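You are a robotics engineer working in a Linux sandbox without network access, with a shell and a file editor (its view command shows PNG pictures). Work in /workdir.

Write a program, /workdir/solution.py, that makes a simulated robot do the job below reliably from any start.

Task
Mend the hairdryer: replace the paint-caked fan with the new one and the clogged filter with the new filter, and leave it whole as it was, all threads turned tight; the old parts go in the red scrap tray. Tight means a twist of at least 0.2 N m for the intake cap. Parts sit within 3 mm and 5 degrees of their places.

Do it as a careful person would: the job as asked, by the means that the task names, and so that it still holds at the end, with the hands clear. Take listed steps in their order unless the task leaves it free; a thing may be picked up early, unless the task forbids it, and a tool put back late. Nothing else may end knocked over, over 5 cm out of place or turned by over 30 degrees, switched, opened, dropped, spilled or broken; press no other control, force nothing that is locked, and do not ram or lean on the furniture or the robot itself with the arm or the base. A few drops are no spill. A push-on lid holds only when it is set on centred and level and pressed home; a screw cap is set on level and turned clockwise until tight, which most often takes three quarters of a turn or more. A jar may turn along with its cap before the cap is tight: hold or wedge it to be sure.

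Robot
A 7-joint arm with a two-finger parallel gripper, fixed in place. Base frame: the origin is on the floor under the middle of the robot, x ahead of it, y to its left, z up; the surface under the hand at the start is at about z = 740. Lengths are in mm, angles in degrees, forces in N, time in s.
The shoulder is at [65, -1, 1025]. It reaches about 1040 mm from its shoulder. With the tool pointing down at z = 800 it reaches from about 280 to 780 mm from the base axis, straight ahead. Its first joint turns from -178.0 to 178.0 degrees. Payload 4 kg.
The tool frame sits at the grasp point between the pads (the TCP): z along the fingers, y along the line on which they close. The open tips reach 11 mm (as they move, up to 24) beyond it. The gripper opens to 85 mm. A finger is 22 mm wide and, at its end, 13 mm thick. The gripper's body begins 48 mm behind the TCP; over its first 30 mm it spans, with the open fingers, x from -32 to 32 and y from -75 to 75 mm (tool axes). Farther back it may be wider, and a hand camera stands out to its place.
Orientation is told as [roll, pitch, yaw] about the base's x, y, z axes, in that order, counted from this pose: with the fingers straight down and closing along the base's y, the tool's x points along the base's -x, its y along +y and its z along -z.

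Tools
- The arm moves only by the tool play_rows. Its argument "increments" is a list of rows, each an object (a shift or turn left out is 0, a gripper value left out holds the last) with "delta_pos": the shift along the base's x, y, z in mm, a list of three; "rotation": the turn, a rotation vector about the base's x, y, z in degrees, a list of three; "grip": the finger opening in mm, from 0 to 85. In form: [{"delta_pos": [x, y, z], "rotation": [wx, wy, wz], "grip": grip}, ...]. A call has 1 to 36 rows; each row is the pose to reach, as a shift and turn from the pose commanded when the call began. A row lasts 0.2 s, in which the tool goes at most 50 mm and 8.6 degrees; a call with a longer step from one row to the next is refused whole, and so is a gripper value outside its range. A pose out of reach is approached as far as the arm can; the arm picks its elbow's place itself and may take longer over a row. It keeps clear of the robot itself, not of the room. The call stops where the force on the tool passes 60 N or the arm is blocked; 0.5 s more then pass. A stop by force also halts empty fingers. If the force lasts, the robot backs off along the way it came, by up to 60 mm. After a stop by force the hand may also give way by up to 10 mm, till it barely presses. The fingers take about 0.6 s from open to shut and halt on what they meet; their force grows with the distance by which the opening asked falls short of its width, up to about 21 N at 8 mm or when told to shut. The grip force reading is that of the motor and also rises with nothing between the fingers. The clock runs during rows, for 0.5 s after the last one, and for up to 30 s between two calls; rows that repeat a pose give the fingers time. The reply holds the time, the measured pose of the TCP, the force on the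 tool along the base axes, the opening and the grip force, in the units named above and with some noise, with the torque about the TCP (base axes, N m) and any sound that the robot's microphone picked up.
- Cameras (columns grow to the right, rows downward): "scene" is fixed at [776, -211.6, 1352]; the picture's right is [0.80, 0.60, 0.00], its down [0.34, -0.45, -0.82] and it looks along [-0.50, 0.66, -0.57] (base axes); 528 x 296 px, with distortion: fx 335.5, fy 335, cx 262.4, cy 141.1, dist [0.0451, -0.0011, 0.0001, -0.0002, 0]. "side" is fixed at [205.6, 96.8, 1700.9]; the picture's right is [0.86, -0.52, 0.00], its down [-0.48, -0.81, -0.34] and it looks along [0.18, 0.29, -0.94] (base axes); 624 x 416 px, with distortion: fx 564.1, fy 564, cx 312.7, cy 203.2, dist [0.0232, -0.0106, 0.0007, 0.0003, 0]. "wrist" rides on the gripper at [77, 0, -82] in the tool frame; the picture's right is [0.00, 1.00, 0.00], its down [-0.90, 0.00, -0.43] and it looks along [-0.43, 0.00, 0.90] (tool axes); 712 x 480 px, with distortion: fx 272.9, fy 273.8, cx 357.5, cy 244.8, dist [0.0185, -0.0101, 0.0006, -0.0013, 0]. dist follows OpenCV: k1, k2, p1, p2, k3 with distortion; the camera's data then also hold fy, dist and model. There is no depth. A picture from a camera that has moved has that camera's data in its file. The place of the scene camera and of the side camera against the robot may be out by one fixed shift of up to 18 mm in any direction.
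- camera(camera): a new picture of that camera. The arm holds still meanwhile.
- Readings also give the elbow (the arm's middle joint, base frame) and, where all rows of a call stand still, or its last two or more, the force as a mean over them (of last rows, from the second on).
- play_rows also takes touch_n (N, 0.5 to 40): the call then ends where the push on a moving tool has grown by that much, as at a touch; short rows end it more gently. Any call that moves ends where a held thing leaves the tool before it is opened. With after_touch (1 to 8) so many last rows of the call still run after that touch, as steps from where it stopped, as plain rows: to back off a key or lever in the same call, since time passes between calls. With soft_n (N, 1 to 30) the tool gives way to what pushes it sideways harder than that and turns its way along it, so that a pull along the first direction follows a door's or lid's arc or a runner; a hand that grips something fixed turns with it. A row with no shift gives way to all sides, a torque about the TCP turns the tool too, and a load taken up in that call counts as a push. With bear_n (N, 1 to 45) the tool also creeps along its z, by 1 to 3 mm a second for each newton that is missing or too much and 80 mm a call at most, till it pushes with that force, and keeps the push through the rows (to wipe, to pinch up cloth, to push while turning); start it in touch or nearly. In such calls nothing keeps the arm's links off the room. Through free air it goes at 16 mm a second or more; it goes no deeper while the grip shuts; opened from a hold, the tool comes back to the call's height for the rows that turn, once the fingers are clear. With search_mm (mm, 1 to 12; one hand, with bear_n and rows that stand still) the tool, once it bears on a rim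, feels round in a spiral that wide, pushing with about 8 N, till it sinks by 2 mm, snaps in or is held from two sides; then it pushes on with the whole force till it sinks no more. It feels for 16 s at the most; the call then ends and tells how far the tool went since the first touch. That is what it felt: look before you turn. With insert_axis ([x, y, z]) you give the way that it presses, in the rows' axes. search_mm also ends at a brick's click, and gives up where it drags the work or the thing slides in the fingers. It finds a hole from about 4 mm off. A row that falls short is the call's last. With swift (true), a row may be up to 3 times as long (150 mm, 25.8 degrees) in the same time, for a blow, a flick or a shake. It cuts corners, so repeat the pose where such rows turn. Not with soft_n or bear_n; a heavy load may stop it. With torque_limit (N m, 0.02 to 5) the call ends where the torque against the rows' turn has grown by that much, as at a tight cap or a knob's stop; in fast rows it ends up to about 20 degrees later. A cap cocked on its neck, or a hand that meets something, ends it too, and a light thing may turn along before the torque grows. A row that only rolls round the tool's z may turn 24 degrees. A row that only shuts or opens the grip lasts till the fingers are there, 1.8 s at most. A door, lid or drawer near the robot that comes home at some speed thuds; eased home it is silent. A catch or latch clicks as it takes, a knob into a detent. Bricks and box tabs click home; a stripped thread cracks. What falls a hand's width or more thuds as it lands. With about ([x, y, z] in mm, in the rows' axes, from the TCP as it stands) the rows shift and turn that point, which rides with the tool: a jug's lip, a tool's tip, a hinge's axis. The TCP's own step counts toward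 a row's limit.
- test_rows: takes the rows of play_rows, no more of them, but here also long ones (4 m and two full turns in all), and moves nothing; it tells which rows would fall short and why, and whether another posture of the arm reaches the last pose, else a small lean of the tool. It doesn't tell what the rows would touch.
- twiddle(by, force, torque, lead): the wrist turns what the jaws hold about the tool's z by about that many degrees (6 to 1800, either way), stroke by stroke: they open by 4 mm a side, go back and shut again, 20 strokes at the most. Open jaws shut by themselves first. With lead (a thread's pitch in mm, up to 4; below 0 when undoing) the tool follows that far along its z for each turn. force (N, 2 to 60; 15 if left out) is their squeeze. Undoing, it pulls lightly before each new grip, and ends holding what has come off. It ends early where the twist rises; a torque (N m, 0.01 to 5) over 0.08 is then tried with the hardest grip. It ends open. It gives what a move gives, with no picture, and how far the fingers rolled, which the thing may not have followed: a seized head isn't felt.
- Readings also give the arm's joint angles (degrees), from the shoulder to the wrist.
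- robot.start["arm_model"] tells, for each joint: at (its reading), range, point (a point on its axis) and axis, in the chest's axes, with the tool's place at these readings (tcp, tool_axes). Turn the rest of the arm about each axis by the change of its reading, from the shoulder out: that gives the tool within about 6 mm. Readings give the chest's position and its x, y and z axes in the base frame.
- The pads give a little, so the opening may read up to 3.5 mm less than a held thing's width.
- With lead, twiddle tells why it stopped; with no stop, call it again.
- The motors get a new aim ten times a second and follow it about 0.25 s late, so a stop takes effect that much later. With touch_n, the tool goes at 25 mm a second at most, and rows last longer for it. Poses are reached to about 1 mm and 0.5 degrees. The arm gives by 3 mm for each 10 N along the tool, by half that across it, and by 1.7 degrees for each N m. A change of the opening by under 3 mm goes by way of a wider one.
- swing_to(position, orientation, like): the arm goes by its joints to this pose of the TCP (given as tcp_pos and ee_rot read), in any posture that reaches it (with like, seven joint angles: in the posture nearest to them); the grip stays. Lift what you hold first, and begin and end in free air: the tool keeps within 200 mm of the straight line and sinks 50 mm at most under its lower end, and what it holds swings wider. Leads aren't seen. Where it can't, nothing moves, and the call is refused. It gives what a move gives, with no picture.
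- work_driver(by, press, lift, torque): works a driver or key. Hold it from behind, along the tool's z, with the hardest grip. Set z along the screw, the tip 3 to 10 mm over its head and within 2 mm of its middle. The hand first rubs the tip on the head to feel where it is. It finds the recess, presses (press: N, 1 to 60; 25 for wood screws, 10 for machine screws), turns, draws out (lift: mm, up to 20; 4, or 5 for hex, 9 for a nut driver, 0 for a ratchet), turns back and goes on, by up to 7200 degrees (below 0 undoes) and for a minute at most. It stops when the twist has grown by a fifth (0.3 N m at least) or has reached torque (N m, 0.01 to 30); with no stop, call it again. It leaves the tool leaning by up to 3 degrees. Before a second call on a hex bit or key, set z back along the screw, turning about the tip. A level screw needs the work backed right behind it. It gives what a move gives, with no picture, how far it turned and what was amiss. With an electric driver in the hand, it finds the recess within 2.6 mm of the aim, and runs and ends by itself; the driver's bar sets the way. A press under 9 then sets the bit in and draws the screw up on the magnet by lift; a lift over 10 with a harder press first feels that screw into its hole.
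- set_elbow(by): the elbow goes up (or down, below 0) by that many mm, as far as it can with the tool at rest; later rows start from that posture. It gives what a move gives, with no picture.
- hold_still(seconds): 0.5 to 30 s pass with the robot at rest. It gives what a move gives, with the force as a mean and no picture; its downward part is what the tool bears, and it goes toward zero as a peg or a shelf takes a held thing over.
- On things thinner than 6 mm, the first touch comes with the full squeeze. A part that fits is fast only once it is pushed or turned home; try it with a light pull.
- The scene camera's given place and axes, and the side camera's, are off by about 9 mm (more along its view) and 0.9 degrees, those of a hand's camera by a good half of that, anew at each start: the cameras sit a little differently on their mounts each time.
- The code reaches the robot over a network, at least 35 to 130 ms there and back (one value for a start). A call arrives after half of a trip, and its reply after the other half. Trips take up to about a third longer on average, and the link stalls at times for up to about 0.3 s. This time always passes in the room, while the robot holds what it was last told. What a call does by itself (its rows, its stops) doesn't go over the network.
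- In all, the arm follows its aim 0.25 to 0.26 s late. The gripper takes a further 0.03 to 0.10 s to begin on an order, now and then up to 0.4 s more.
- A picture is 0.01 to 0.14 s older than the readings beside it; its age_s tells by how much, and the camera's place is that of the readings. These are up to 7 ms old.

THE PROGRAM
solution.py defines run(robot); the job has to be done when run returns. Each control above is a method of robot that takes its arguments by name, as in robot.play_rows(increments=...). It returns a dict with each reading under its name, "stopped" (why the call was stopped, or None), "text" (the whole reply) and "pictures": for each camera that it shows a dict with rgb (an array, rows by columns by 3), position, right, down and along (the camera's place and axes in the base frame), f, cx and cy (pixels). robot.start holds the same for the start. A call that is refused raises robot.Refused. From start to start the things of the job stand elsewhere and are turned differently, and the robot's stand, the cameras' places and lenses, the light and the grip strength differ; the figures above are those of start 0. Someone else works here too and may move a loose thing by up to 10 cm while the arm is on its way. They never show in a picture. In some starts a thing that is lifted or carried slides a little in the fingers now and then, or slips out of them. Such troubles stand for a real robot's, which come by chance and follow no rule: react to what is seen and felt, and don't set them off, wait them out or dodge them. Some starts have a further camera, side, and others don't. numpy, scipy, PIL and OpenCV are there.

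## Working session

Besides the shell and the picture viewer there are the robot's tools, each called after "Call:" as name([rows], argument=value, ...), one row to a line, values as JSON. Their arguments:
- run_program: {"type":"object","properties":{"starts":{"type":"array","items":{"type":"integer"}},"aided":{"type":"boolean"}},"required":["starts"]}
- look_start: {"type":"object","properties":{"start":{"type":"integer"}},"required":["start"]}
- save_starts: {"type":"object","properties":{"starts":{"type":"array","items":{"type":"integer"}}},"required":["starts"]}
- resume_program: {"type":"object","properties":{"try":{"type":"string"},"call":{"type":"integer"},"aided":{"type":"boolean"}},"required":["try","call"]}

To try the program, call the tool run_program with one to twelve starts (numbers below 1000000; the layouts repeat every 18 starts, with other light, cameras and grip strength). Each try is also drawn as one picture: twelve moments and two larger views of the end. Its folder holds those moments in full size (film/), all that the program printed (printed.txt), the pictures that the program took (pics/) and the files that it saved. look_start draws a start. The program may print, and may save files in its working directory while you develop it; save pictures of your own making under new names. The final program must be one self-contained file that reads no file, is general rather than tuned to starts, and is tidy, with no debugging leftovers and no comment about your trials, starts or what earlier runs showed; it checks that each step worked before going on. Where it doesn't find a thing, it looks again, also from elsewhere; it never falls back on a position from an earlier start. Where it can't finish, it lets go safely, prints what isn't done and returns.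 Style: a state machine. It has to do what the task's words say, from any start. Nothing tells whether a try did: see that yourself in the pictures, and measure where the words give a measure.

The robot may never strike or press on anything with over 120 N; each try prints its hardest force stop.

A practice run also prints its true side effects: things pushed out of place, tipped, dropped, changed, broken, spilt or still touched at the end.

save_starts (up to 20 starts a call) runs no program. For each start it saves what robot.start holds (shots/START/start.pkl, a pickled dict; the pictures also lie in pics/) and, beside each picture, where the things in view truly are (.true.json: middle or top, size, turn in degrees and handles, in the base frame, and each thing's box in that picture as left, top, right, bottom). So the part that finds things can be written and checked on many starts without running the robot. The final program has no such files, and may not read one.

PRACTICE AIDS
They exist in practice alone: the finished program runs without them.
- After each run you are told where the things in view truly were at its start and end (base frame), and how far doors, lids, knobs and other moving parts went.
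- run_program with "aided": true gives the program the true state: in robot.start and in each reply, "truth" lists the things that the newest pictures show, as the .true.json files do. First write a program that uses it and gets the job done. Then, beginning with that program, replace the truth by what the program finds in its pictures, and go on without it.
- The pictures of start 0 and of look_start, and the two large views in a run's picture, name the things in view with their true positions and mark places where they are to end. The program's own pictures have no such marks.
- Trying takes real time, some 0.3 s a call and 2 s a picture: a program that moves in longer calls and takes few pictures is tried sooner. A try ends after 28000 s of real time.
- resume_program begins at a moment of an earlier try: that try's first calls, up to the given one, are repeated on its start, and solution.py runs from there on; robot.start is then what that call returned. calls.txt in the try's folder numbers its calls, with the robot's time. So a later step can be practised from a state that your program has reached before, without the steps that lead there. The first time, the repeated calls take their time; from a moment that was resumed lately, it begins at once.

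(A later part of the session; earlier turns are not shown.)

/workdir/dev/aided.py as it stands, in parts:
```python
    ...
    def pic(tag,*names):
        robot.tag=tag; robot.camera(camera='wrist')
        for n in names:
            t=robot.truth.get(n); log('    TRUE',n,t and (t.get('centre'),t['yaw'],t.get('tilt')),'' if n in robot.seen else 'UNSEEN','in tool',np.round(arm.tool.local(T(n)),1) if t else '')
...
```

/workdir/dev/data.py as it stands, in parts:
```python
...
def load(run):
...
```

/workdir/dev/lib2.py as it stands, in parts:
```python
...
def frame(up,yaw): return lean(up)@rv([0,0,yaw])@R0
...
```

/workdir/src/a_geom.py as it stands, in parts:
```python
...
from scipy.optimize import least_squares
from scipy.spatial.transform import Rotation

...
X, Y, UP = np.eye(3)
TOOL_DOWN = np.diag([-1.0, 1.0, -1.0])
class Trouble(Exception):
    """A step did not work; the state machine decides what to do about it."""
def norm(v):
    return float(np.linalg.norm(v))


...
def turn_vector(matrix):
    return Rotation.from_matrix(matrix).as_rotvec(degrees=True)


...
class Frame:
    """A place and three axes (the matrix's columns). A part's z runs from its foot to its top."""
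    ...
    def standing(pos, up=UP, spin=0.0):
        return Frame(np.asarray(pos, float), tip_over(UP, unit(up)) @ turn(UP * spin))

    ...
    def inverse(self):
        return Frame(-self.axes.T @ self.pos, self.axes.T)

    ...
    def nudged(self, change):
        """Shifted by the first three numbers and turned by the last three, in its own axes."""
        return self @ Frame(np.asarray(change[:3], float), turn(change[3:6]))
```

View /workdir/pics/z.png

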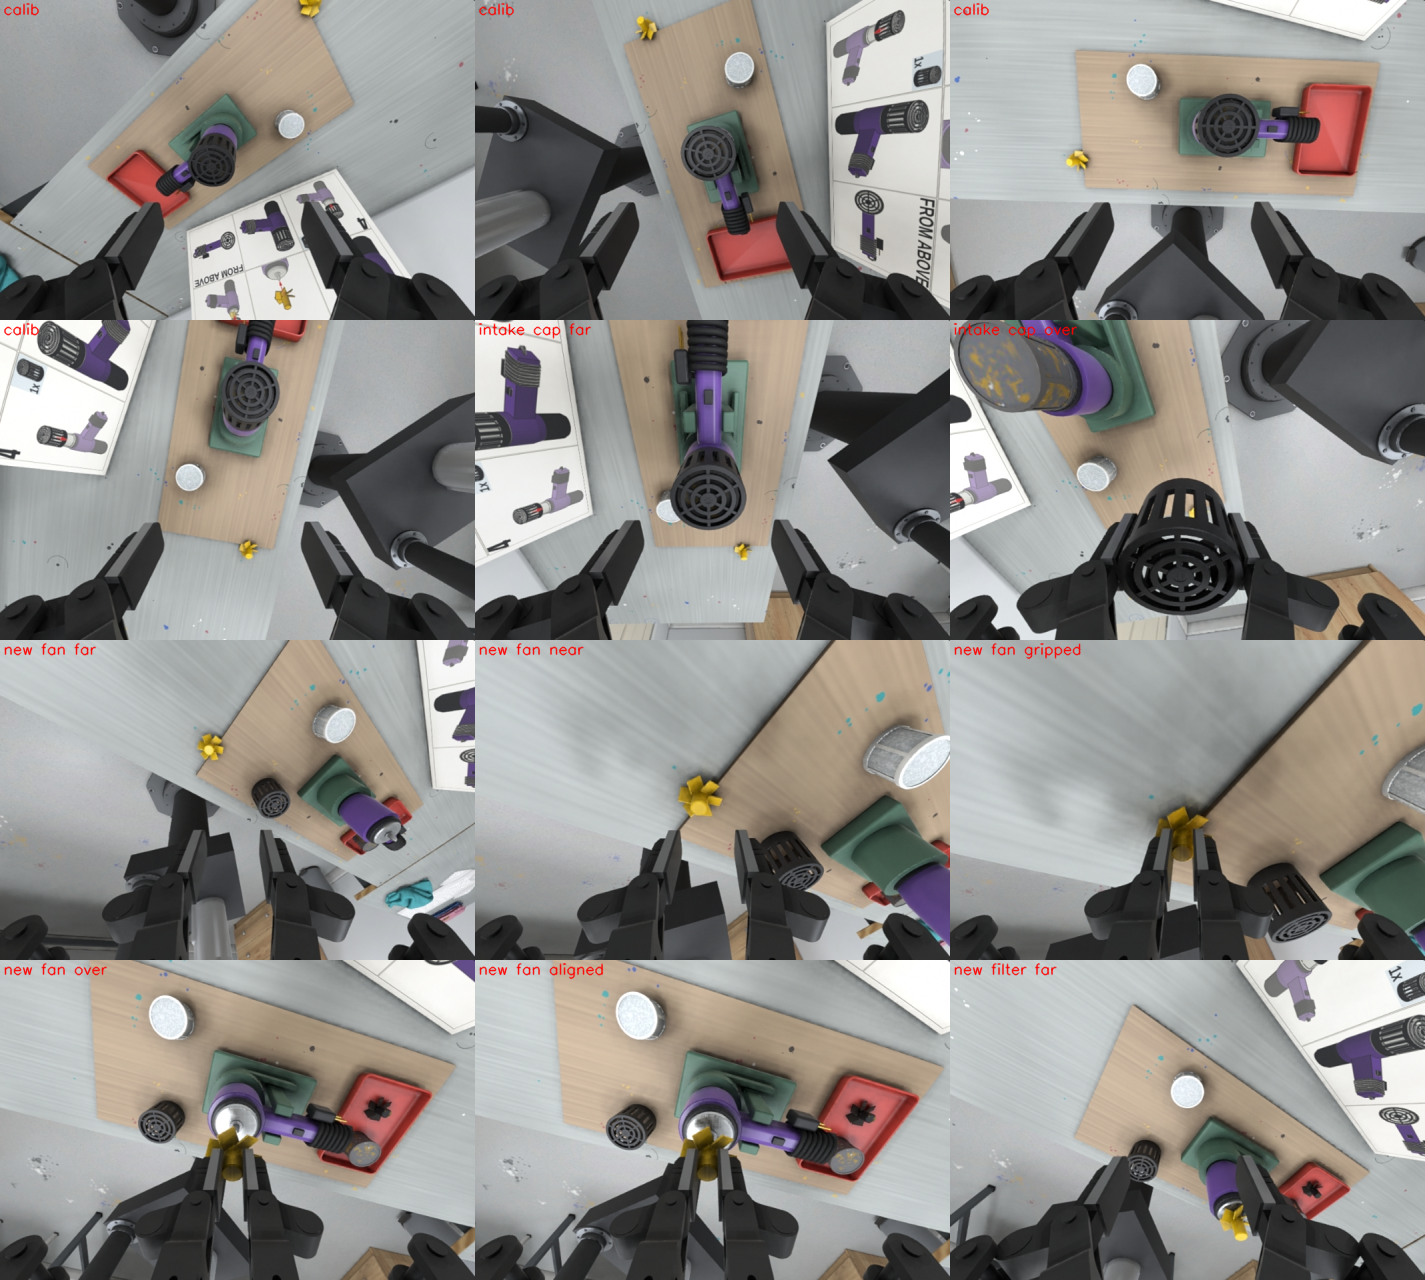

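Call:
run_program(starts=[2,3,4,6,7,8,9,10,11,13], aided=true)

```text
start 2: the program ran to its end; ended at 249 s after 131 calls; force stops 0; side effects: none; picture: runs/012_start2/film.png
truly, at the start (base frame, mm): new fan middle [187.0, 465.0, 759.0], turned 53.0 degrees; new filter middle [260.0, 595.0, 764.0], turned -61.0 degrees; intake cap middle [309.0, 488.0, 901.0], turned -45.0 degrees; clogged filter middle [309.0, 488.0, 903.0], turned -45.0 degrees; red scrap tray top [465.0, 331.0, 750.0], turned -45.0 degrees; scrap tray middle [465.0, 331.0, 757.0], turned -45.0 degrees; travel hairdryer middle [345.0, 452.0, 833.0], turned -45.0 degrees; iron holder middle [327.0, 469.0, 803.0], turned -45.0 degrees
truly, at the end (base frame, mm): new fan middle [309.0, 487.0, 904.0], turned 16.0 degrees; new filter middle [309.0, 487.0, 903.0], turned -79.0 degrees; intake cap middle [309.0, 487.0, 901.0], turned -64.0 degrees; paint-caked fan middle [491.0, 355.0, 763.0], turned 45.0 degrees; clogged filter middle [441.0, 307.0, 768.0], turned -75.0 degrees; red scrap tray top [465.0, 331.0, 750.0], turned -45.0 degrees; travel hairdryer middle [345.0, 452.0, 833.0], turned -44.0 degrees; iron holder middle [328.0, 469.0, 803.0], turned -45.0 degrees; repair board middle [331.0, 465.0, 743.0], turned -45.0 degrees; scrap tray middle [465.0, 331.0, 757.0], turned -45.0 degrees; hairdryer leaflet middle [510.0, 684.0, 873.0], turned -51.0 degrees
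undo it has come off its thread and is still held -651.0
new fan seat left -0.5
new filter seat left 2.8
intake cap seat left 7.6
tight the twist at the wrist rose to the torque asked for 672.0

start 3: the program ran to its end; ended at 244 s after 131 calls; force stops 0; side effects: none; picture: runs/012_start3/film.png
truly, at the start (base frame, mm): new fan middle [250.0, 424.0, 759.0], turned -125.0 degrees; new filter middle [232.0, 571.0, 764.0], turned -11.0 degrees; intake cap middle [344.0, 452.0, 901.0], turned -45.0 degrees; clogged filter middle [344.0, 452.0, 903.0], turned -45.0 degrees; red scrap tray top [501.0, 296.0, 750.0], turned -45.0 degrees
truly, at the end (base frame, mm): new fan middle [345.0, 453.0, 904.0], turned -105.0 degrees; new filter middle [345.0, 453.0, 903.0], turned -30.0 degrees; intake cap middle [345.0, 453.0, 901.0], turned 136.0 degrees; paint-caked fan middle [521.0, 318.0, 763.0], turned 30.0 degrees; clogged filter middle [472.0, 270.0, 768.0], turned -75.0 degrees; red scrap tray top [497.0, 293.0, 750.0], turned -45.0 degrees; travel hairdryer middle [380.0, 417.0, 833.0], turned -45.0 degrees; iron holder middle [363.0, 434.0, 803.0], turned -45.0 degrees; repair board middle [366.0, 430.0, 743.0], turned -45.0 degrees; hairdryer leaflet middle [522.0, 629.0, 873.0], turned -49.0 degrees; scrap tray middle [497.0, 293.0, 757.0], turned -45.0 degrees
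undo it has come off its thread and is still held -641.0
SLID new fan over [-0.5 -0.5  4.2] 2 True
new fan seat left -0.5
new filter seat left 0.8
intake cap seat left 4.0
tight the twist at the wrist rose to the torque asked for 534.0

start 4: the program ran to its end; ended at 277 s after 144 calls; force stops 0; side effects: none; picture: runs/012_start4/film.png
truly, at the start (base frame, mm): new fan middle [223.0, 354.0, 759.0], turned 101.0 degrees; new filter middle [204.0, 587.0, 764.0], turned 114.0 degrees; intake cap middle [309.0, 417.0, 901.0], turned -45.0 degrees; clogged filter middle [309.0, 417.0, 903.0], turned -45.0 degrees; red scrap tray top [465.0, 260.0, 750.0], turned -45.0 degrees
truly, at the end (base frame, mm): new fan middle [309.0, 417.0, 904.0], turned 76.0 degrees; new filter middle [309.0, 417.0, 903.0], turned 97.0 degrees; intake cap middle [309.0, 417.0, 901.0], turned -108.0 degrees; paint-caked fan middle [489.0, 285.0, 763.0], turned 45.0 degrees; clogged filter middle [440.0, 234.0, 768.0], turned -75.0 degrees; red scrap tray top [465.0, 260.0, 750.0], turned -45.0 degrees; travel hairdryer middle [345.0, 381.0, 833.0], turned -44.0 degrees; iron holder middle [327.0, 398.0, 803.0], turned -45.0 degrees; repair board middle [331.0, 395.0, 743.0], turned -45.0 degrees; scrap tray middle [465.0, 260.0, 757.0], turned -45.0 degrees; hairdryer leaflet middle [526.0, 632.0, 873.0], turned -39.0 degrees
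undo it has come off its thread and is still held -651.0
new fan seat left -0.2
MOVED new filter [204. 587. 764.] [177. 541. 765.] 0
MOVED new filter [177. 541. 765.] [167. 524. 764.] 0
new filter seat left 14.1
intake cap seat left 6.5
tight the twist at the wrist rose to the torque asked for 742.0

start 6: the program ran to its end; ended at 267 s after 131 calls; force stops 0; side effects: none; picture: runs/012_start6/film.png
truly, at the start (base frame, mm): new fan middle [219.0, 359.0, 759.0], turned -126.0 degrees; new filter middle [218.0, 444.0, 764.0], turned 136.0 degrees; intake cap middle [344.0, 382.0, 901.0], turned -45.0 degrees; clogged filter middle [344.0, 382.0, 903.0], turned -45.0 degrees; red scrap tray top [501.0, 225.0, 750.0], turned -45.0 degrees; travel hairdryer middle [380.0, 346.0, 833.0], turned -45.0 degrees
truly, at the end (base frame, mm): new fan middle [344.0, 381.0, 904.0], turned -164.0 degrees; new filter middle [344.0, 381.0, 903.0], turned 121.0 degrees; intake cap middle [344.0, 381.0, 901.0], turned -70.0 degrees; paint-caked fan middle [524.0, 250.0, 763.0], turned 44.0 degrees; clogged filter middle [475.0, 200.0, 768.0], turned -75.0 degrees; red scrap tray top [500.0, 225.0, 750.0], turned -45.0 degrees; travel hairdryer middle [380.0, 346.0, 833.0], turned -44.0 degrees; iron holder middle [363.0, 363.0, 803.0], turned -45.0 degrees; repair board middle [366.0, 359.0, 743.0], turned -45.0 degrees; scrap tray middle [500.0, 225.0, 757.0], turned -45.0 degrees; hairdryer leaflet middle [528.0, 629.0, 873.0], turned -50.0 degrees
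undo it has come off its thread and is still held -671.0
new fan seat left -0.4
new filter seat left -0.4
intake cap seat left 7.7
tight the twist at the wrist rose to the torque asked for 692.0

start 7: the program ran to its end; ended at 233 s after 130 calls; force stops 0; side effects: none; picture: runs/012_start7/film.png
truly, at the start (base frame, mm): new fan middle [146.0, 441.0, 759.0], turned -8.0 degrees; new filter middle [272.0, 530.0, 764.0], turned -150.0 degrees; intake cap middle [309.0, 417.0, 901.0], turned -45.0 degrees; clogged filter middle [309.0, 417.0, 903.0], turned -45.0 degrees; red scrap tray top [465.0, 260.0, 750.0], turned -45.0 degrees; travel hairdryer middle [345.0, 381.0, 833.0], turned -45.0 degrees; iron holder middle [327.0, 398.0, 803.0], turned -45.0 degrees; repair board middle [331.0, 395.0, 743.0], turned -45.0 degrees; scrap tray middle [465.0, 260.0, 757.0], turned -45.0 degrees; hairdryer leaflet middle [505.0, 593.0, 873.0], turned -41.0 degrees
truly, at the end (base frame, mm): new fan middle [309.0, 416.0, 904.0], turned -44.0 degrees; new filter middle [309.0, 416.0, 903.0], turned -164.0 degrees; intake cap middle [309.0, 416.0, 901.0], turned 107.0 degrees; paint-caked fan middle [490.0, 285.0, 763.0], turned 45.0 degrees; clogged filter middle [441.0, 235.0, 768.0], turned -75.0 degrees; red scrap tray top [465.0, 260.0, 750.0], turned -45.0 degrees; travel hairdryer middle [345.0, 381.0, 833.0], turned -44.0 degrees; iron holder middle [327.0, 398.0, 803.0], turned -45.0 degrees; repair board middle [331.0, 395.0, 743.0], turned -45.0 degrees; hairdryer leaflet middle [505.0, 593.0, 873.0], turned -41.0 degrees; scrap tray middle [465.0, 260.0, 757.0], turned -45.0 degrees
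undo it has come off its thread and is still held -661.0
new fan seat left -0.7
new filter seat left 1.9
intake cap seat left 4.0
tight the twist at the wrist rose to the torque asked for 512.0

start 8: the program ran to its end; ended at 240 s after 130 calls; force stops 0; side effects: none; picture: runs/012_start8/film.png
truly, at the start (base frame, mm): new fan middle [245.0, 411.0, 759.0], turned -52.0 degrees; new filter middle [174.0, 458.0, 764.0], turned -63.0 degrees; intake cap middle [344.0, 452.0, 901.0], turned -45.0 degrees; clogged filter middle [344.0, 452.0, 903.0], turned -45.0 degrees; red scrap tray top [501.0, 296.0, 750.0], turned -45.0 degrees; travel hairdryer middle [380.0, 416.0, 833.0], turned -45.0 degrees; iron holder middle [363.0, 433.0, 803.0], turned -45.0 degrees; repair board middle [366.0, 430.0, 743.0], turned -45.0 degrees
truly, at the end (base frame, mm): new fan middle [345.0, 452.0, 904.0], turned -45.0 degrees; new filter middle [345.0, 452.0, 903.0], turned -75.0 degrees; intake cap middle [345.0, 452.0, 901.0], turned 135.0 degrees; paint-caked fan middle [521.0, 317.0, 763.0], turned 15.0 degrees; clogged filter middle [472.0, 268.0, 768.0], turned -75.0 degrees; red scrap tray top [496.0, 292.0, 750.0], turned -45.0 degrees; travel hairdryer middle [380.0, 416.0, 833.0], turned -45.0 degrees; iron holder middle [363.0, 433.0, 803.0], turned -45.0 degrees; repair board middle [366.0, 430.0, 743.0], turned -45.0 degrees; scrap tray middle [496.0, 292.0, 757.0], turned -45.0 degrees; hairdryer leaflet middle [618.0, 600.0, 873.0], turned -40.0 degrees
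undo it has come off its thread and is still held -641.0
SLID intake cap over [1.2 0.2 1.4] 1 True
new fan seat left -0.6
new filter seat left 0.8
intake cap seat left 5.0
tight the twist at the wrist rose to the torque asked for 534.0

start 9: the program ran to its end; ended at 236 s after 136 calls; force stops 0; side effects: none; picture: runs/012_start9/film.png
truly, at the start (base frame, mm): new fan middle [381.0, 561.0, 759.0], turned 156.0 degrees; new filter middle [296.0, 484.0, 764.0], turned -1.0 degrees; intake cap middle [415.0, 452.0, 901.0], turned -45.0 degrees; clogged filter middle [415.0, 452.0, 903.0], turned -45.0 degrees; red scrap tray top [571.0, 296.0, 750.0], turned -45.0 degrees; travel hairdryer middle [451.0, 416.0, 833.0], turned -45.0 degrees; iron holder middle [433.0, 433.0, 803.0], turned -45.0 degrees
truly, at the end (base frame, mm): new fan middle [415.0, 452.0, 904.0], turned 136.0 degrees; new filter middle [415.0, 452.0, 903.0], turned -7.0 degrees; intake cap middle [415.0, 452.0, 901.0], turned 105.0 degrees; paint-caked fan middle [594.0, 322.0, 763.0], turned 45.0 degrees; clogged filter middle [546.0, 271.0, 768.0], turned -58.0 degrees; red scrap tray top [571.0, 296.0, 750.0], turned -45.0 degrees; travel hairdryer middle [451.0, 417.0, 833.0], turned -44.0 degrees; iron holder middle [433.0, 433.0, 803.0], turned -45.0 degrees; repair board middle [437.0, 430.0, 743.0], turned -45.0 degrees; scrap tray middle [571.0, 296.0, 757.0], turned -45.0 degrees; hairdryer leaflet middle [622.0, 671.0, 873.0], turned -36.0 degrees
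undo it has come off its thread and is still held -641.0
new fan seat left -0.6
new filter seat left 13.6
intake cap seat left 3.9
tight the twist at the wrist rose to the torque asked for 502.0

start 10: the program ran to its end; ended at 240 s after 135 calls; force stops 0; side effects: none; picture: runs/012_start10/film.png
truly, at the start (base frame, mm): new fan middle [268.0, 467.0, 759.0], turned 145.0 degrees; new filter middle [282.0, 543.0, 762.0], turned -51.0 degrees; intake cap middle [450.0, 346.0, 901.0], turned -45.0 degrees; clogged filter middle [450.0, 346.0, 903.0], turned -45.0 degrees; red scrap tray top [607.0, 189.0, 750.0], turned -45.0 degrees; travel hairdryer middle [486.0, 310.0, 833.0], turned -45.0 degrees; iron holder middle [469.0, 327.0, 803.0], turned -45.0 degrees
truly, at the end (base frame, mm): new fan middle [451.0, 346.0, 904.0], turned 135.0 degrees; new filter middle [451.0, 346.0, 903.0], turned -74.0 degrees; intake cap middle [450.0, 346.0, 901.0], turned 91.0 degrees; paint-caked fan middle [632.0, 213.0, 763.0], turned 59.0 degrees; clogged filter middle [582.0, 165.0, 768.0], turned -60.0 degrees; red scrap tray top [607.0, 189.0, 750.0], turned -45.0 degrees; travel hairdryer middle [487.0, 310.0, 833.0], turned -44.0 degrees; iron holder middle [469.0, 327.0, 803.0], turned -45.0 degrees; repair board middle [472.0, 324.0, 743.0], turned -45.0 degrees; hairdryer leaflet middle [662.0, 502.0, 873.0], turned -39.0 degrees; scrap tray middle [607.0, 189.0, 757.0], turned -45.0 degrees
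undo it has come off its thread and is still held -641.0
new fan seat left -0.4
new filter seat left 0.1
intake cap seat left 4.2
tight the twist at the wrist rose to the torque asked for 542.0

start 11: the program ran to its end; ended at 241 s after 131 calls; force stops 0; side effects: none; picture: runs/012_start11/film.png
truly, at the start (base frame, mm): new fan middle [211.0, 600.0, 757.0], turned -66.0 degrees; new filter middle [290.0, 622.0, 764.0], turned 83.0 degrees; intake cap middle [450.0, 488.0, 901.0], turned -45.0 degrees; clogged filter middle [450.0, 488.0, 903.0], turned -45.0 degrees; red scrap tray top [607.0, 331.0, 750.0], turned -45.0 degrees
truly, at the end (base frame, mm): new fan middle [450.0, 487.0, 904.0], turned -104.0 degrees; new filter middle [451.0, 487.0, 903.0], turned 60.0 degrees; intake cap middle [450.0, 487.0, 901.0], turned -159.0 degrees; paint-caked fan middle [629.0, 351.0, 763.0], turned -180.0 degrees; clogged filter middle [580.0, 302.0, 768.0], turned -60.0 degrees; red scrap tray top [604.0, 327.0, 750.0], turned -45.0 degrees; travel hairdryer middle [487.0, 452.0, 833.0], turned -44.0 degrees; iron holder middle [469.0, 469.0, 803.0], turned -45.0 degrees; repair board middle [472.0, 465.0, 743.0], turned -45.0 degrees; scrap tray middle [604.0, 327.0, 757.0], turned -45.0 degrees; hairdryer leaflet middle [713.0, 620.0, 873.0], turned -45.0 degrees
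undo it has come off its thread and is still held -621.0
new fan seat left -0.1
new filter seat left -0.2
intake cap seat left 6.1
tight the twist at the wrist rose to the torque asked for 662.0

start 13: the program ran to its end; ended at 245 s after 135 calls; force stops 0; side effects: none; picture: runs/012_start13/film.png
truly, at the start (base frame, mm): new fan middle [309.0, 554.0, 757.0], turned -33.0 degrees; new filter middle [446.0, 520.0, 764.0], turned 41.0 degrees; intake cap middle [521.0, 417.0, 901.0], turned -45.0 degrees; clogged filter middle [521.0, 417.0, 903.0], turned -45.0 degrees; red scrap tray top [677.0, 260.0, 750.0], turned -45.0 degrees; travel hairdryer middle [557.0, 381.0, 833.0], turned -45.0 degrees; iron holder middle [540.0, 398.0, 803.0], turned -45.0 degrees; repair board middle [543.0, 395.0, 743.0], turned -45.0 degrees
truly, at the end (base frame, mm): new fan middle [521.0, 417.0, 904.0], turned -45.0 degrees; new filter middle [521.0, 416.0, 903.0], turned 31.0 degrees; intake cap middle [521.0, 417.0, 901.0], turned -16.0 degrees; paint-caked fan middle [703.0, 285.0, 763.0], turned -90.0 degrees; clogged filter middle [653.0, 235.0, 768.0], turned -135.0 degrees; red scrap tray top [677.0, 260.0, 750.0], turned -45.0 degrees; travel hairdryer middle [557.0, 381.0, 833.0], turned -44.0 degrees; iron holder middle [540.0, 398.0, 803.0], turned -45.0 degrees; repair board middle [543.0, 395.0, 743.0], turned -45.0 degrees; scrap tray middle [677.0, 260.0, 757.0], turned -45.0 degrees; hairdryer leaflet middle [692.0, 663.0, 873.0], turned -39.0 degrees
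undo it has come off its thread and is still held -621.0
new fan seat left -0.5
new filter seat left 0.5
intake cap seat left 4.0
tight the twist at the wrist rose to the torque asked for 502.0
```

```bash
cd /workdir; cat > src/c_view.py <<'E'
# ---------------------------------------------------------------- pictures

class View:
    """A picture with its camera. The correction is the camera's true frame within the given one."""

    def __init__(self, picture, correction=None):
        self.rgb = np.ascontiguousarray(picture["rgb"][..., :3], np.uint8)
        axes = np.column_stack([picture["right"], picture["down"], picture["along"]])
        self.given = Frame(np.array(picture["position"], float), Rotation.from_matrix(axes).as_matrix())
        self.frame = self.given if correction is None else self.given @ correction
        self.focal = np.array([picture["f"], picture.get("fy", picture["f"])], float)
        self.centre = np.array([picture["cx"], picture["cy"]], float)
        self.lens = np.zeros(5)
        if picture.get("dist") is not None:
            self.lens[:len(picture["dist"][:5])] = picture["dist"][:5]
        self.size = np.array(self.rgb.shape[1::-1])
        self.maps = {}

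    def project(self, points):
        local = self.frame.local(points)
        depth = np.maximum(local[..., 2], 1.0)
        x, y = np.clip(local[..., 0] / depth, -2, 2), np.clip(local[..., 1] / depth, -2, 2)
        k1, k2, p1, p2, k3 = self.lens
        r2 = np.minimum(x * x + y * y, 3.0)
        radial = 1 + r2 * (k1 + r2 * (k2 + r2 * k3))
        bent = np.stack([x * radial + 2 * p1 * x * y + p2 * (r2 + 2 * x * x),
                         y * radial + p1 * (r2 + 2 * y * y) + 2 * p2 * x * y], -1)
        return bent * self.focal + self.centre

    def slopes(self, pixels):
        """Pixels as x/z and y/z in the camera's axes."""
        matrix = np.array([[self.focal[0], 0, self.centre[0]], [0, self.focal[1], self.centre[1]], [0, 0, 1]])
        return cv2.undistortPoints(np.reshape(pixels, (-1, 1, 2)).astype(float), matrix, self.lens).reshape(-1, 2)

    def rays(self, pixels):
        slopes = self.slopes(pixels)
        rays = np.column_stack([slopes, np.ones(len(slopes))]) @ self.frame.axes.T
        return rays / np.linalg.norm(rays, axis=1, keepdims=True)

    def at_height(self, pixels, height):
        rays = self.rays(pixels)
        return self.frame.pos + rays * ((height - self.frame.pos[2]) / np.minimum(rays[:, 2:], -0.05))

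    def shows(self, pixels, margin=2):
        return np.all((pixels >= margin) & (pixels < self.size - 1 - margin), axis=-1)


def sample(image, pixels):
    """Bilinear lookup of a float picture at an array of pixels."""
    x = np.clip(pixels[..., 0], 0, image.shape[1] - 1.001)
    y = np.clip(pixels[..., 1], 0, image.shape[0] - 1.001)
    column, row = x.astype(int), y.astype(int)
    fx, fy = x - column, y - row
    if image.ndim == 3:
        fx, fy = fx[..., None], fy[..., None]
    return ((image[row, column] * (1 - fx) + image[row, column + 1] * fx) * (1 - fy)
            + (image[row + 1, column] * (1 - fx) + image[row + 1, column + 1] * fx) * fy)


E
cat > src/d_calib.py <<'E'
# ---------------------------------------------------------------- the hand camera's mount

def match_features(views):
    """Pairs of views with the pixels at which both show the same spots."""
    sift = cv2.SIFT_create(nfeatures=2500, contrastThreshold=0.012, enable_precise_upscale=True)
    found = [sift.detectAndCompute(cv2.cvtColor(v.rgb, cv2.COLOR_RGB2GRAY), None) for v in views]
    pairs = []
    for i, j in itertools.combinations(range(len(views)), 2):
        if len(found[i][0]) < 2 or len(found[j][0]) < 2:
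            continue
        matches = [a for a, b in cv2.BFMatcher().knnMatch(found[i][1], found[j][1], k=2)
                   if a.distance < 0.75 * b.distance]
        pixels = np.array([found[i][0][m.queryIdx].pt + found[j][0][m.trainIdx].pt for m in matches]).reshape(-1, 4)
        pixels = np.unique(pixels[np.linalg.norm(pixels[:, :2] - pixels[:, 2:], axis=1) > 3], axis=0)
        if len(pixels):
            pairs.append((views[i], views[j], pixels))
    return pairs


def cross_rays(pairs, correction):
    """Where the two rays of each match come nearest, and by how many pixels they miss each other."""
    points, misses = [], []
    for a, b, slopes in pairs:
        eye_a, eye_b = a.given @ correction, b.given @ correction
        ray_a, ray_b = (np.column_stack([s, np.ones(len(s))]) @ eye.axes.T
                        for s, eye in ((slopes[:, :2], eye_a), (slopes[:, 2:], eye_b)))
        across, base = np.cross(ray_a, ray_b), eye_b.pos - eye_a.pos
        square = np.maximum(np.sum(across * across, 1), 1e-9)
        depth_a = np.sum(np.cross(base, ray_b) * across, 1) / square
        depth_b = np.sum(np.cross(base, ray_a) * across, 1) / square
        miss = across @ base / np.sqrt(square) * a.focal[0] / np.maximum(np.hypot(depth_a, depth_b), 100)
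        misses.append(np.where((depth_a > 60) & (depth_b > 60), miss, 50.0))
        points.append(eye_a.pos + ray_a * depth_a[:, None])
    return np.vstack(points), np.concatenate(misses)


def calibrate(views):
    """The mount's correction that makes the views agree, and the spots in the room that they share."""
    pairs = [(a, b, np.hstack([a.slopes(p[:, :2]), b.slopes(p[:, 2:])])) for a, b, p in match_features(views)]
    if not pairs:
        raise Trouble("the pictures have nothing in common")
    given = Frame(np.zeros(3), np.eye(3))
    expected = np.array([10.0, 10.0, 10.0, 1.0, 1.0, 1.0])
    change = np.zeros(6)
    for scale in (4.0, 1.2, 0.4):
        def residuals(x):
            return np.concatenate([cross_rays(pairs, given.nudged(x))[1], 0.3 * scale * x / expected])
        change = least_squares(residuals, change, loss="cauchy", f_scale=scale, x_scale=expected).x
    points, misses = cross_rays(pairs, given.nudged(change))
    agree = np.abs(misses) < 0.7
    if agree.sum() < 60:
        raise Trouble(f"only {agree.sum()} spots agree between the pictures")
    return given.nudged(change), points[agree]


E
cat > dev/t_cal.py <<'E'
import sys,time; from data import *
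exec(''.join(open(f'/workdir/src/{f}.py').read() for f in ('a_geom','c_view','d_calib')))
def tool(e):
    r=e['last']; return Frame(np.array(r['tcp_pos'],float),Rotation.from_euler('xyz',r['ee_rot'],degrees=True).as_matrix()@TOOL_DOWN)
np.set_printoptions(precision=2,suppress=True,linewidth=200)
if __name__=='__main__':
  for run in sorted(os.listdir('/workdir/runs')):
    if not run.startswith(('011','012')): continue
    idx=load(run)
    V=[View(pic(e)) for e in idx]
    M=[tool(e).inverse()@v.given for e,v in zip(idx,V)]
    mp=np.array([m.pos for m in M])
    t=time.time(); c,pts=calibrate(V[1:5]); dt=time.time()-t
    c2,pts2=calibrate([v for v,e in zip(V,idx) if e['tag'].endswith(('calib','far','over'))])
    d=c.inverse()@c2
    h,ed=np.histogram(pts[:,2],np.arange(700,800,1.))
    print(run,'mount',mp.mean(0),mp.std(0),'corr',c.pos,turn_vector(c.axes),len(pts),'| vs all',d.pos,turn_vector(d.axes),len(pts2),'z',np.median(pts[np.abs(pts[:,2]-746.5)<2.5,2]).round(2),np.median(pts[np.abs(pts[:,2]-740)<2.5,2]).round(2),'%.1fs'%dt)
    pickle.dump((c2.pos,c2.axes),open(f'/workdir/runs/{run}/corr.pkl','wb'))
E
cd dev; python3 t_cal.py
```

```text
011_start1 mount [ 76.82   0.36 -81.43] [0.57 0.59 0.37] corr [-1.13  2.4  -0.37] [0.26 0.18 0.29] 320 | vs all [ 0.04 -0.65  2.9 ] [ 0.    0.09 -0.44] 2120 z 746.66 739.49 1.2s
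011_start14 mount [ 76.8   -0.36 -81.34] [0.62 0.68 0.26] corr [-3.16 -2.56 11.36] [ 0.41  0.04 -0.36] 403 | vs all [-0.01 -0.17  0.27] [-0.   -0.04  0.22] 3860 z 747.11 740.93 1.4s
011_start16 mount [ 76.94   0.46 -81.29] [0.61 0.51 0.22] corr [ 0.57 -4.26 10.88] [0.22 0.1  0.15] 379 | vs all [-0.03  0.48 -4.94] [-0.04  0.03 -0.24] 3716 z 745.69 739.73 0.8s
011_start5 mount [ 76.5    0.04 -81.38] [0.88 0.68 0.22] corr [ 3.79  1.07 -0.19] [0.02 0.05 0.58] 362 | vs all [ 0.03 -1.88  5.85] [-0.08  0.05 -0.38] 2807 z 746.7 740.3 0.9s
012_start10 mount [ 77.08   0.2  -81.37] [0.43 0.86 0.2 ] corr [ 4.15  3.2  -2.21] [-0.32  1.12 -0.33] 394 | vs all [ 0.01  0.15 -2.59] [-0.05 -0.01  0.06] 2715 z 746.36 740.61 1.1s
012_start11 mount [ 76.8   -0.32 -81.31] [0.76 0.47 0.24] corr [-4.32 -3.1  12.76] [-0.07 -0.18 -0.3 ] 330 | vs all [-0.31  0.56 -3.55] [-0.01  0.06 -0.15] 2394 z 747.31 739.03 1.5s
012_start13 mount [ 77.42   0.15 -81.3 ] [0.59 0.57 0.35] corr [-2.62 -2.    0.93] [-0.13  0.12 -0.7 ] 441 | vs all [-0.13 -0.7   0.06] [-0.06 -0.05  0.32] 3466 z 745.81 739.95 0.9s
012_start2 mount [ 76.64  -0.63 -81.31] [0.7  1.   0.26] corr [ 3.25 -7.46  6.46] [-0.28  0.14  0.16] 495 | vs all [-0.15  0.   -1.62] [-0.03  0.03  0.03] 3889 z 745.48 738.93 0.9s
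012_start3 mount [ 76.76   0.11 -81.35] [0.59 0.68 0.21] corr [-6.72 -3.42  4.79] [ 0.14 -0.78  0.18] 426 | vs all [ 0.04 -0.08 -2.73] [-0.11  0.06 -0.23] 5524 z 746.76 740.05 0.9s
012_start4 mount [ 76.8   -0.19 -81.38] [0.52 0.79 0.28] corr [ 0.27  6.5  -5.39] [ 0.04 -0.03  0.51] 357 | vs all [ 0.06 -1.02  3.39] [-0.05 -0.09  0.25] 4743 z 746.78 740.99 1.0s
012_start6 mount [ 76.48  -0.09 -81.35] [0.49 0.64 0.26] corr [ 2.81 -0.44  7.58] [ 0.18 -0.06  0.24] 339 | vs all [ 0.02 -0.65 -1.58] [-0.1   0.09 -0.45] 3245 z 747.11 740.3 0.9s
012_start7 mount [ 76.52   0.22 -81.3 ] [0.74 0.6  0.19] corr [0.92 0.16 8.92] [0.29 0.01 0.59] 389 | vs all [ 0.07 -0.72  1.76] [-0.02  0.06 -0.28] 3079 z 746.25 740.14 0.8s
012_start8 mount [ 76.97  -0.24 -81.33] [0.66 1.12 0.24] corr [  0.27  -1.94 -10.31] [-0.48 -0.14  0.78] 367 | vs all [ 0.07 -1.4   6.49] [-0.01  0.03 -0.31] 4742 z 746.82 740.66 1.2s
012_start9 mount [ 77.05  -0.52 -81.35] [0.96 0.59 0.24] corr [3.64 2.08 3.38] [ 0.3  -0.12 -0.31] 361 | vs all [-0.27  0.18 -2.88] [-0.08 -0.01  0.32] 3196 z 746.27 740.45 1.4s
```

```bash
cd /workdir/dev; cat > t2.py <<'E'
from t_cal import *
idx=load('011_start5')
for e in idx:
    v=View(pic(e)); m=tool(e).inverse()@v.given
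    if e is idx[0]: m0=m
    d=v.given@m0.inverse(); t=tool(e)
    print('%-24s'%e['tag'],m.pos,'tool by cam - reading',d.pos-t.pos,turn_vector(d.axes@t.axes.T),e['pics']['wrist']['age_s'])
E
python3 t2.py | head -32
```

```text
                         [ 77.6  -1.1 -81.1] tool by cam - reading [-0.  0.  0.] [0. 0. 0.] 0.015
calib                    [ 77.41  -1.35 -81.13] tool by cam - reading [ 0.44 -0.18  0.23] [ 0.06 -0.15 -0.03] 0.029
calib                    [ 76.15  -0.97 -81.56] tool by cam - reading [ 0.9  -1.33  0.04] [-0.03 -0.03  0.01] 0.025
calib                    [ 75.64  -0.08 -81.6 ] tool by cam - reading [-0.56 -2.3   0.  ] [-0.04 -0.01  0.07] 0.033
calib                    [ 76.71   1.17 -81.43] tool by cam - reading [-2.03 -1.43  0.16] [-0.   -0.01  0.06] 0.021
intake cap far           [ 77.26   1.13 -81.56] tool by cam - reading [-1.64 -1.39  0.33] [-0.05 -0.1  -0.03] 0.024
intake cap gripped       [ 77.27   1.13 -81.22] tool by cam - reading [-1.78 -1.32  0.13] [-0.02  0.01 -0.04] 0.027
intake cap held          [ 77.51   0.64 -81.59] tool by cam - reading [-1.56  0.55  0.6 ] [ 0.04 -0.01 -0.05] 0.027
intake cap over          [ 77.56   0.81 -81.14] tool by cam - reading [-1.76 -0.89  0.12] [0.05 0.04 0.03] 0.033
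intake cap left          [ 77.33   0.89 -81.37] tool by cam - reading [-1.86 -0.8   0.24] [-0.02 -0.01  0.01] 0.043
clogged filter far       [ 77.6    0.99 -81.31] tool by cam - reading [-1.97 -0.53  0.31] [ 0.04  0.02 -0.04] 0.03
clogged filter gripped   [ 77.53   0.71 -81.75] tool by cam - reading [-1.69 -0.51  0.64] [-0.04  0.02 -0.06] 0.039
clogged filter held      [ 77.71   1.18 -81.45] tool by cam - reading [-2.07 -0.78  0.36] [-0.01 -0.02 -0.03] 0.045
clogged filter over      [ 77.95   0.55 -81.44] tool by cam - reading [-1.58 -0.07  0.2 ] [-0.13 -0.07 -0.  ] 0.036
clogged filter left      [ 77.82   0.04 -81.41] tool by cam - reading [-1.19  0.18  0.37] [ 0.04 -0.02  0.05] 0.016
paint-caked fan far      [ 77.77   0.71 -81.28] tool by cam - reading [-1.73 -0.66  0.22] [-0.    0.04 -0.01] 0.026
paint-caked fan gripped  [ 77.51   0.76 -81.31] tool by cam - reading [-1.81 -0.44  0.26] [ 0.02 -0.02  0.03] 0.038
paint-caked fan held     [ 77.54   0.52 -81.32] tool by cam - reading [-1.59 -0.45  0.21] [-0.02 -0.02  0.04] 0.03
paint-caked fan over     [ 75.34   0.29 -81.23] tool by cam - reading [-1.09 -2.42  0.04] [-0.03 -0.1   0.02] 0.018
paint-caked fan left     [ 76.29   0.42 -81.13] tool by cam - reading [-0.44 -2.03  0.13] [-0.    0.08  0.04] 0.023
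new fan far              [ 75.82   0.02 -81.45] tool by cam - reading [ 0.71 -1.72  0.75] [ 0.07  0.   -0.04] 0.031
new fan near             [ 76.06  -0.09 -81.25] tool by cam - reading [ 0.6  -1.63  0.65] [-0.04  0.07 -0.04] 0.021
new fan gripped          [ 75.87  -0.77 -81.65] tool by cam - reading [-0.03 -1.62  0.86] [ 0.   -0.02 -0.03] 0.034
new fan held             [ 75.71  -0.87 -81.33] tool by cam - reading [ 0.02 -1.86  0.61] [-0.03 -0.01  0.05] 0.028
new fan over             [ 75.83  -0.14 -81.17] tool by cam - reading [ 0.23 -2.24  0.02] [-0.14 -0.16  0.03] 0.031
new fan aligned          [ 75.7   -0.34 -81.68] tool by cam - reading [-0.22 -2.03  0.47] [-0.   -0.05 -0.03] 0.023
new fan left             [ 75.67  -0.21 -81.35] tool by cam - reading [-0.19 -2.19  0.22] [-0.03  0.04  0.04] 0.044
new filter far           [ 75.39  -0.95 -81.27] tool by cam - reading [-0.44 -2.06  0.07] [ 0.09  0.08 -0.01] 0.033
new filter near          [ 75.82  -0.54 -81.3 ] tool by cam - reading [ 0.17 -1.87  0.21] [-0.    0.01  0.  ] 0.025
new filter gripped       [ 75.88  -0.42 -81.57] tool by cam - reading [ 0.27 -1.88  0.52] [-0.04 -0.   -0.04] 0.025
new filter held          [ 75.69  -0.38 -81.37] tool by cam - reading [ 0.28 -2.01  0.26] [-0.   -0.02 -0.04] 0.039
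new filter over          [ 75.82  -0.09 -80.75] tool by cam - reading [-0.07 -2.28 -0.19] [-0.16  0.05  0.02] 0.023
```

```bash
cd /workdir; cat > src/d_calib.py <<'E'
# ---------------------------------------------------------------- the hand camera's mount

def match_features(views):
    """Spots seen in two views, as (view, x, y) twice per row."""
    sift = cv2.SIFT_create(nfeatures=2500, contrastThreshold=0.012, enable_precise_upscale=True)
    found = [sift.detectAndCompute(cv2.cvtColor(v.rgb, cv2.COLOR_RGB2GRAY), None) for v in views]
    rows = []
    for (i, (spots_i, looks_i)), (j, (spots_j, looks_j)) in itertools.combinations(enumerate(found), 2):
        if min(len(spots_i), len(spots_j)) >= 2:
            rows += [(i, *spots_i[a.queryIdx].pt, j, *spots_j[a.trainIdx].pt)
                     for a, b in cv2.BFMatcher().knnMatch(looks_i, looks_j, k=2) if a.distance < 0.75 * b.distance]
    rows = np.unique(np.reshape(rows, (-1, 6)), axis=0)
    return rows[np.linalg.norm(rows[:, 1:3] - rows[:, 4:6], axis=1) > 3]


class Sightings:
    """Pixels in several views, each belonging to a numbered spot in the room."""

    def __init__(self, views, seen, spot):
        self.views, self.view, self.spot = views, seen[:, 0].astype(int), spot
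        self.rays = np.ones((len(seen), 3))
        for i in np.unique(self.view):
            self.rays[self.view == i, :2] = views[i].slopes(seen[self.view == i, 1:])
        self.rays /= np.linalg.norm(self.rays, axis=1, keepdims=True)

    def cross(self, correction):
        """Where each spot's rays come nearest, and by how many pixels each ray misses that place."""
        eyes = [v.given @ correction for v in self.views]
        origins = np.array([e.pos for e in eyes])[self.view]
        rays = np.einsum("nij,nj->ni", np.array([e.axes for e in eyes])[self.view], self.rays)
        across = np.eye(3) - rays[:, :, None] * rays[:, None, :]
        left = np.tile(1e-9 * np.eye(3), (self.spot.max() + 1, 1, 1))
        right = np.zeros((len(left), 3, 1))
        np.add.at(left, self.spot, across)
        np.add.at(right, self.spot, across @ origins[:, :, None])
        points = np.linalg.solve(left, right)[..., 0]
        reach = points[self.spot] - origins
        depth = np.sum(reach * rays, axis=1, keepdims=True)
        misses = np.linalg.norm(reach - depth * rays, axis=1) * self.views[0].focal[0] / np.maximum(depth[:, 0], 60)
        return points, np.where(depth[:, 0] > 60, misses, 50.0)

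    def adjust(self, change, scale):
        expected = np.array([10.0, 10.0, 10.0, 1.0, 1.0, 1.0])

        def residuals(x):
            return np.concatenate([self.cross(ORIGIN.nudged(x))[1], 0.3 * scale * x / expected])
        return least_squares(residuals, change, loss="cauchy", f_scale=scale, x_scale=expected, max_nfev=40).x


def calibrate(views):
    """The mount's correction that makes the views agree, and the spots in the room that they share."""
    matches = match_features(views)
    if len(matches) < 80:
        raise Trouble("the pictures have too little in common")
    pairs = Sightings(views, matches.reshape(-1, 3), np.arange(2 * len(matches)) // 2)
    change = pairs.adjust(pairs.adjust(np.zeros(6), 3.0), 0.8)
    matches = matches[pairs.cross(ORIGIN.nudged(change))[1][::2] < 0.8]
    if len(matches) < 80:
        raise Trouble("too few spots agree between the pictures")
    seen, ends = np.unique(matches.reshape(-1, 3), axis=0, return_inverse=True)
    links = coo_matrix((np.ones(len(matches)), tuple(ends.reshape(-1, 2).T)), shape=(len(seen),) * 2)
    tracks = Sightings(views, seen, connected_components(links, directed=False)[1])
    correction = ORIGIN.nudged(tracks.adjust(tracks.adjust(change, 0.8), 0.35))
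    points, misses = tracks.cross(correction)
    return correction, points[np.bincount(tracks.spot, misses > 0.6) == 0]


E
python3 - <<'E'
s=open('/workdir/src/a_geom.py').read()
s=s.replace("from scipy.spatial.transform","from scipy.sparse import coo_matrix\nfrom scipy.sparse.csgraph import connected_components\nfrom scipy.spatial.transform")
s=s.rstrip()+"\n\n\nORIGIN = Frame(np.zeros(3), np.eye(3))\n\n\n"
open('/workdir/src/a_geom.py','w').write(s)
E
cd dev; cat > t2.py <<'E'
from t_cal import *
for run in sorted(os.listdir('/workdir/runs')):
    if not run.startswith(('011','012')): continue
    idx=load(run); V=[View(pic(e)) for e in idx]; T=[tool(e) for e in idx]
    A=np.vstack([np.hstack([t.axes,np.eye(3)]) [:, [0,1,2,3,4]] for t in T]); y=np.concatenate([v.given.pos-t.pos for v,t in zip(V,T)])
    x=np.linalg.lstsq(A,y,rcond=None)[0]; res=(y-A@x).reshape(-1,3)
    c2,pts2=calibrate([v for v,e in zip(V,idx) if e['tag'].endswith(('calib','far','over','near'))])
    out=''
    for sel in ([1,2,3,4],[0,1,2,3,4,5]):
        c,pts=calibrate([V[i] for i in sel]); d=c.inverse()@c2; out+=f' | {d.pos} {turn_vector(d.axes)} {len(pts)}'
    z=pts2[:,2]; z=z[(z>742)&(z<760)]
    print(run[4:],x,res.std(0),out,'z %.2f'%np.median(z))
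    pickle.dump((c2.pos,c2.axes),open(f'/workdir/runs/{run}/corr.pkl','wb'))
E
time python3 t2.py
```

```text
start1 [ 76.95  -0.   -81.45   0.79  -0.32] [0.26 0.19 0.35]  | [-0.27  0.11 -0.83] [-0.    0.09 -0.26] 241 | [-0.26  0.35 -3.02] [-0.03 -0.01  0.13] 332 z 746.48
start14 [ 76.88  -0.01 -81.35  -0.41   0.86] [0.2  0.19 0.25]  | [ 0.1  -0.44  1.06] [-0.02 -0.04  0.17] 285 | [ 0.08 -0.37  0.65] [-0.04  0.   -0.04] 393 z 746.66
start16 [ 76.85  -0.05 -81.33   0.71   0.54] [0.24 0.21 0.21]  | [-0.13  0.2  -2.39] [-0.01  0.04 -0.18] 255 | [-0.15 -0.01 -1.1 ] [-0.01  0.03 -0.06] 318 z 745.57
start5 [ 76.84  -0.07 -81.37  -0.62  -0.94] [0.24 0.2  0.22]  | [ 0.15 -1.72  6.21] [-0.06  0.07 -0.51] 247 | [ 0.04 -0.45  1.75] [-0.01 -0.   -0.08] 370 z 745.81
start10 [ 76.87  -0.01 -81.37   0.95  -0.12] [0.24 0.18 0.2 ]  | [ 0.07  0.54 -4.19] [-0.07 -0.01  0.09] 247 | [-0.07 -0.31 -1.57] [-0.09  0.02 -0.02] 377 z 746.28
start11 [ 76.93  -0.03 -81.3   -0.91  -0.06] [0.18 0.17 0.23]  | [-0.28  0.63 -4.48] [-0.06  0.05 -0.11] 242 | [-0.1  -0.34 -1.12] [-0.09  0.   -0.04] 316 z 747.04
start13 [ 76.9    0.03 -81.31   0.29   0.87] [0.26 0.22 0.35]  | [-0.2  -0.19 -1.85] [-0.06 -0.05  0.36] 315 | [ 0.02 -0.1  -1.56] [-0.06  0.   -0.01] 423 z 746.34
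start2 [ 77.    -0.1  -81.33  -1.07   0.82] [0.22 0.22 0.23]  | [-0.11 -0.14 -1.69] [-0.06  0.04 -0.04] 324 | [-0.06 -0.1  -1.08] [-0.04  0.03 -0.02] 409 z 745.69
start3 [ 76.96   0.03 -81.35   0.65   0.58] [0.22 0.24 0.2 ]  | [-0.01  0.01 -2.47] [-0.08  0.06 -0.24] 286 | [-0.16  0.12 -3.82] [-0.1   0.02  0.03] 359 z 746.17
start4 [ 76.88  -0.01 -81.37  -0.51  -0.72] [0.23 0.28 0.29]  | [ 0.1  -0.84  2.98] [-0.03 -0.09  0.2 ] 243 | [ 0.18 -0.28  1.42] [-0.   -0.06  0.06] 336 z 746.54
start6 [ 76.9   -0.06 -81.35  -0.83  -0.09] [0.27 0.24 0.25]  | [-0.06 -0.38 -3.48] [-0.14  0.1  -0.45] 235 | [-0.12  0.09 -1.83] [-0.03  0.    0.07] 378 z 745.87
start7 [ 76.9   -0.05 -81.29  -0.55  -0.86] [0.21 0.16 0.18]  | [ 0.05 -0.26  0.34] [-0.01  0.07 -0.32] 266 | [-0.07 -0.    0.16] [ 0.01  0.04 -0.12] 411 z 745.84
start8 [ 76.91  -0.   -81.32  -0.89  -0.92] [0.2  0.24 0.24]  | [ 0.24 -1.36  6.31] [-0.01  0.05 -0.49] 259 | [-0.01 -0.34  0.32] [-0.04  0.01 -0.14] 352 z 746.39
start9 [ 76.89  -0.03 -81.37  -0.04   1.21] [0.21 0.19 0.23]  | [-0.25  0.66 -4.17] [-0.05 -0.01  0.32] 245 | [-0.07 -0.49  1.41] [-0.04  0.03 -0.07] 351 z 745.59
real	3m16.801s
user	5m27.571s
sys	0m6.876s
```

```bash
cd /workdir/dev; export OMP_NUM_THREADS=1 OPENBLAS_NUM_THREADS=1; cat > t3.py <<'E'
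from t_cal import *
idx=load('011_start5'); P0=pic(idx[1]); mount=tool(idx[1]).inverse()@View(P0).given
rng=np.random.default_rng(0)
def sim(design):
    errs=[]
    for rep in range(12):
        # x = along board (v), y = away (u)
        pts=np.vstack([np.c_[rng.uniform(-300,300,110),rng.uniform(-130,160,110),np.full(110,746.)]]+[(lambda t:np.c_[rng.uniform(-200,200,120),180+t*190,745+t*260])(rng.uniform(0,.8,120))])
        true=ORIGIN.nudged(np.r_[rng.normal(0,3,3),rng.normal(0,.3,3)]); V=[];seen=[];spot=[]
        for i,(v,u,z,wt,lv,lu) in enumerate(design):
            t=Frame(np.array([v,u,z*1.]),Frame.standing(UP,[np.tan(np.radians(lv)),np.tan(np.radians(lu)),1],90-180+wt).axes@TOOL_DOWN)
            w=View(P0); w.frame=t@mount@true; w.given=(t.nudged(np.r_[rng.normal(0,.12,3),rng.normal(0,.025,3)]))@mount; V.append(w)
            px=w.project(pts); ok=w.shows(px)&((px[:,1]<290)|((abs(px[:,0]-357)<100)&(px[:,1]<440)))&(rng.random(len(pts))<.6)
            seen.append(np.c_[np.full(ok.sum(),i),px[ok]+rng.normal(0,.25,(ok.sum(),2))]); spot.append(np.nonzero(ok)[0])
        seen=np.vstack(seen);spot=np.concatenate(spot); k=np.bincount(spot)[spot]>1
        S=Sightings(V,seen[k],np.unique(spot[k],return_inverse=True)[1]); c=ORIGIN.nudged(S.adjust(S.adjust(np.zeros(6),.8),.35))
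        d=(mount@c)@(mount@true).inverse(); errs.append(np.r_[d.pos,turn_vector(d.axes)])
    return np.sqrt(np.mean(np.square(errs),0))
D={'old':[(-40,0,1050,140,0,0),(40,0,1020,70,18,0),(-40,-57,1002,0,0,-15),(-115,0,1020,-80,-18,0)],
'div':[(-110,-40,1050,140,0,0),(60,-40,1000,140,0,0),(-30,-40,1020,70,0,0),(-110,-40,1010,0,20,0),(60,-40,1010,0,-20,0)],
'div6':[(-110,-40,1050,140,0,0),(60,-40,1000,140,0,0),(-30,-40,1020,70,0,0),(-110,-40,1010,0,22,0),(60,-40,1010,0,-22,0),(-30,-40,1000,-70,0,0)],
'b':[(-130,-40,1040,140,20,0),(70,-40,1000,140,-20,0),(70,-40,1030,70,0,0),(70,-40,1000,0,22,0),(-130,-40,1000,0,-22,0),(-130,-40,1000,-70,0,0)],
'c':[(-120,-60,1060,140,0,0),(60,-60,1000,140,-25,0),(-120,-40,1000,70,-25,0),(60,-60,1000,0,25,0),(-120,-40,1000,-40,0,0)],
'd':[(-120,-60,1060,140,0,0),(60,-60,1000,140,-25,0),(60,-60,1000,70,25,0),(-120,-40,1000,0,25,0),(-120,-40,1000,-60,-25,0)],
'e':[(60,-60,1060,140,0,0),(60,-60,1000,100,25,0),(60,-60,1000,20,-25,0),(-120,-50,1000,0,25,0),(-120,-50,1000,80,-25,0),(-120,-50,1000,140,0,0)],
}
for k,d in D.items(): print(k,sim(d))
E
time python3 t3.py
```

```text
old [0.68 0.41 2.28 0.09 0.05 0.43]
div [0.35 0.2  0.64 0.03 0.07 0.03]
div6 [0.34 0.11 0.35 0.02 0.06 0.04]
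b [0.12 0.23 0.23 0.04 0.03 0.05]
c [0.18 0.23 0.4  0.04 0.04 0.06]
d [0.29 0.19 0.27 0.05 0.05 0.05]
e [0.16 0.22 0.22 0.04 0.04 0.02]
real	0m15.031s
user	0m14.862s
sys	0m0.100s
```

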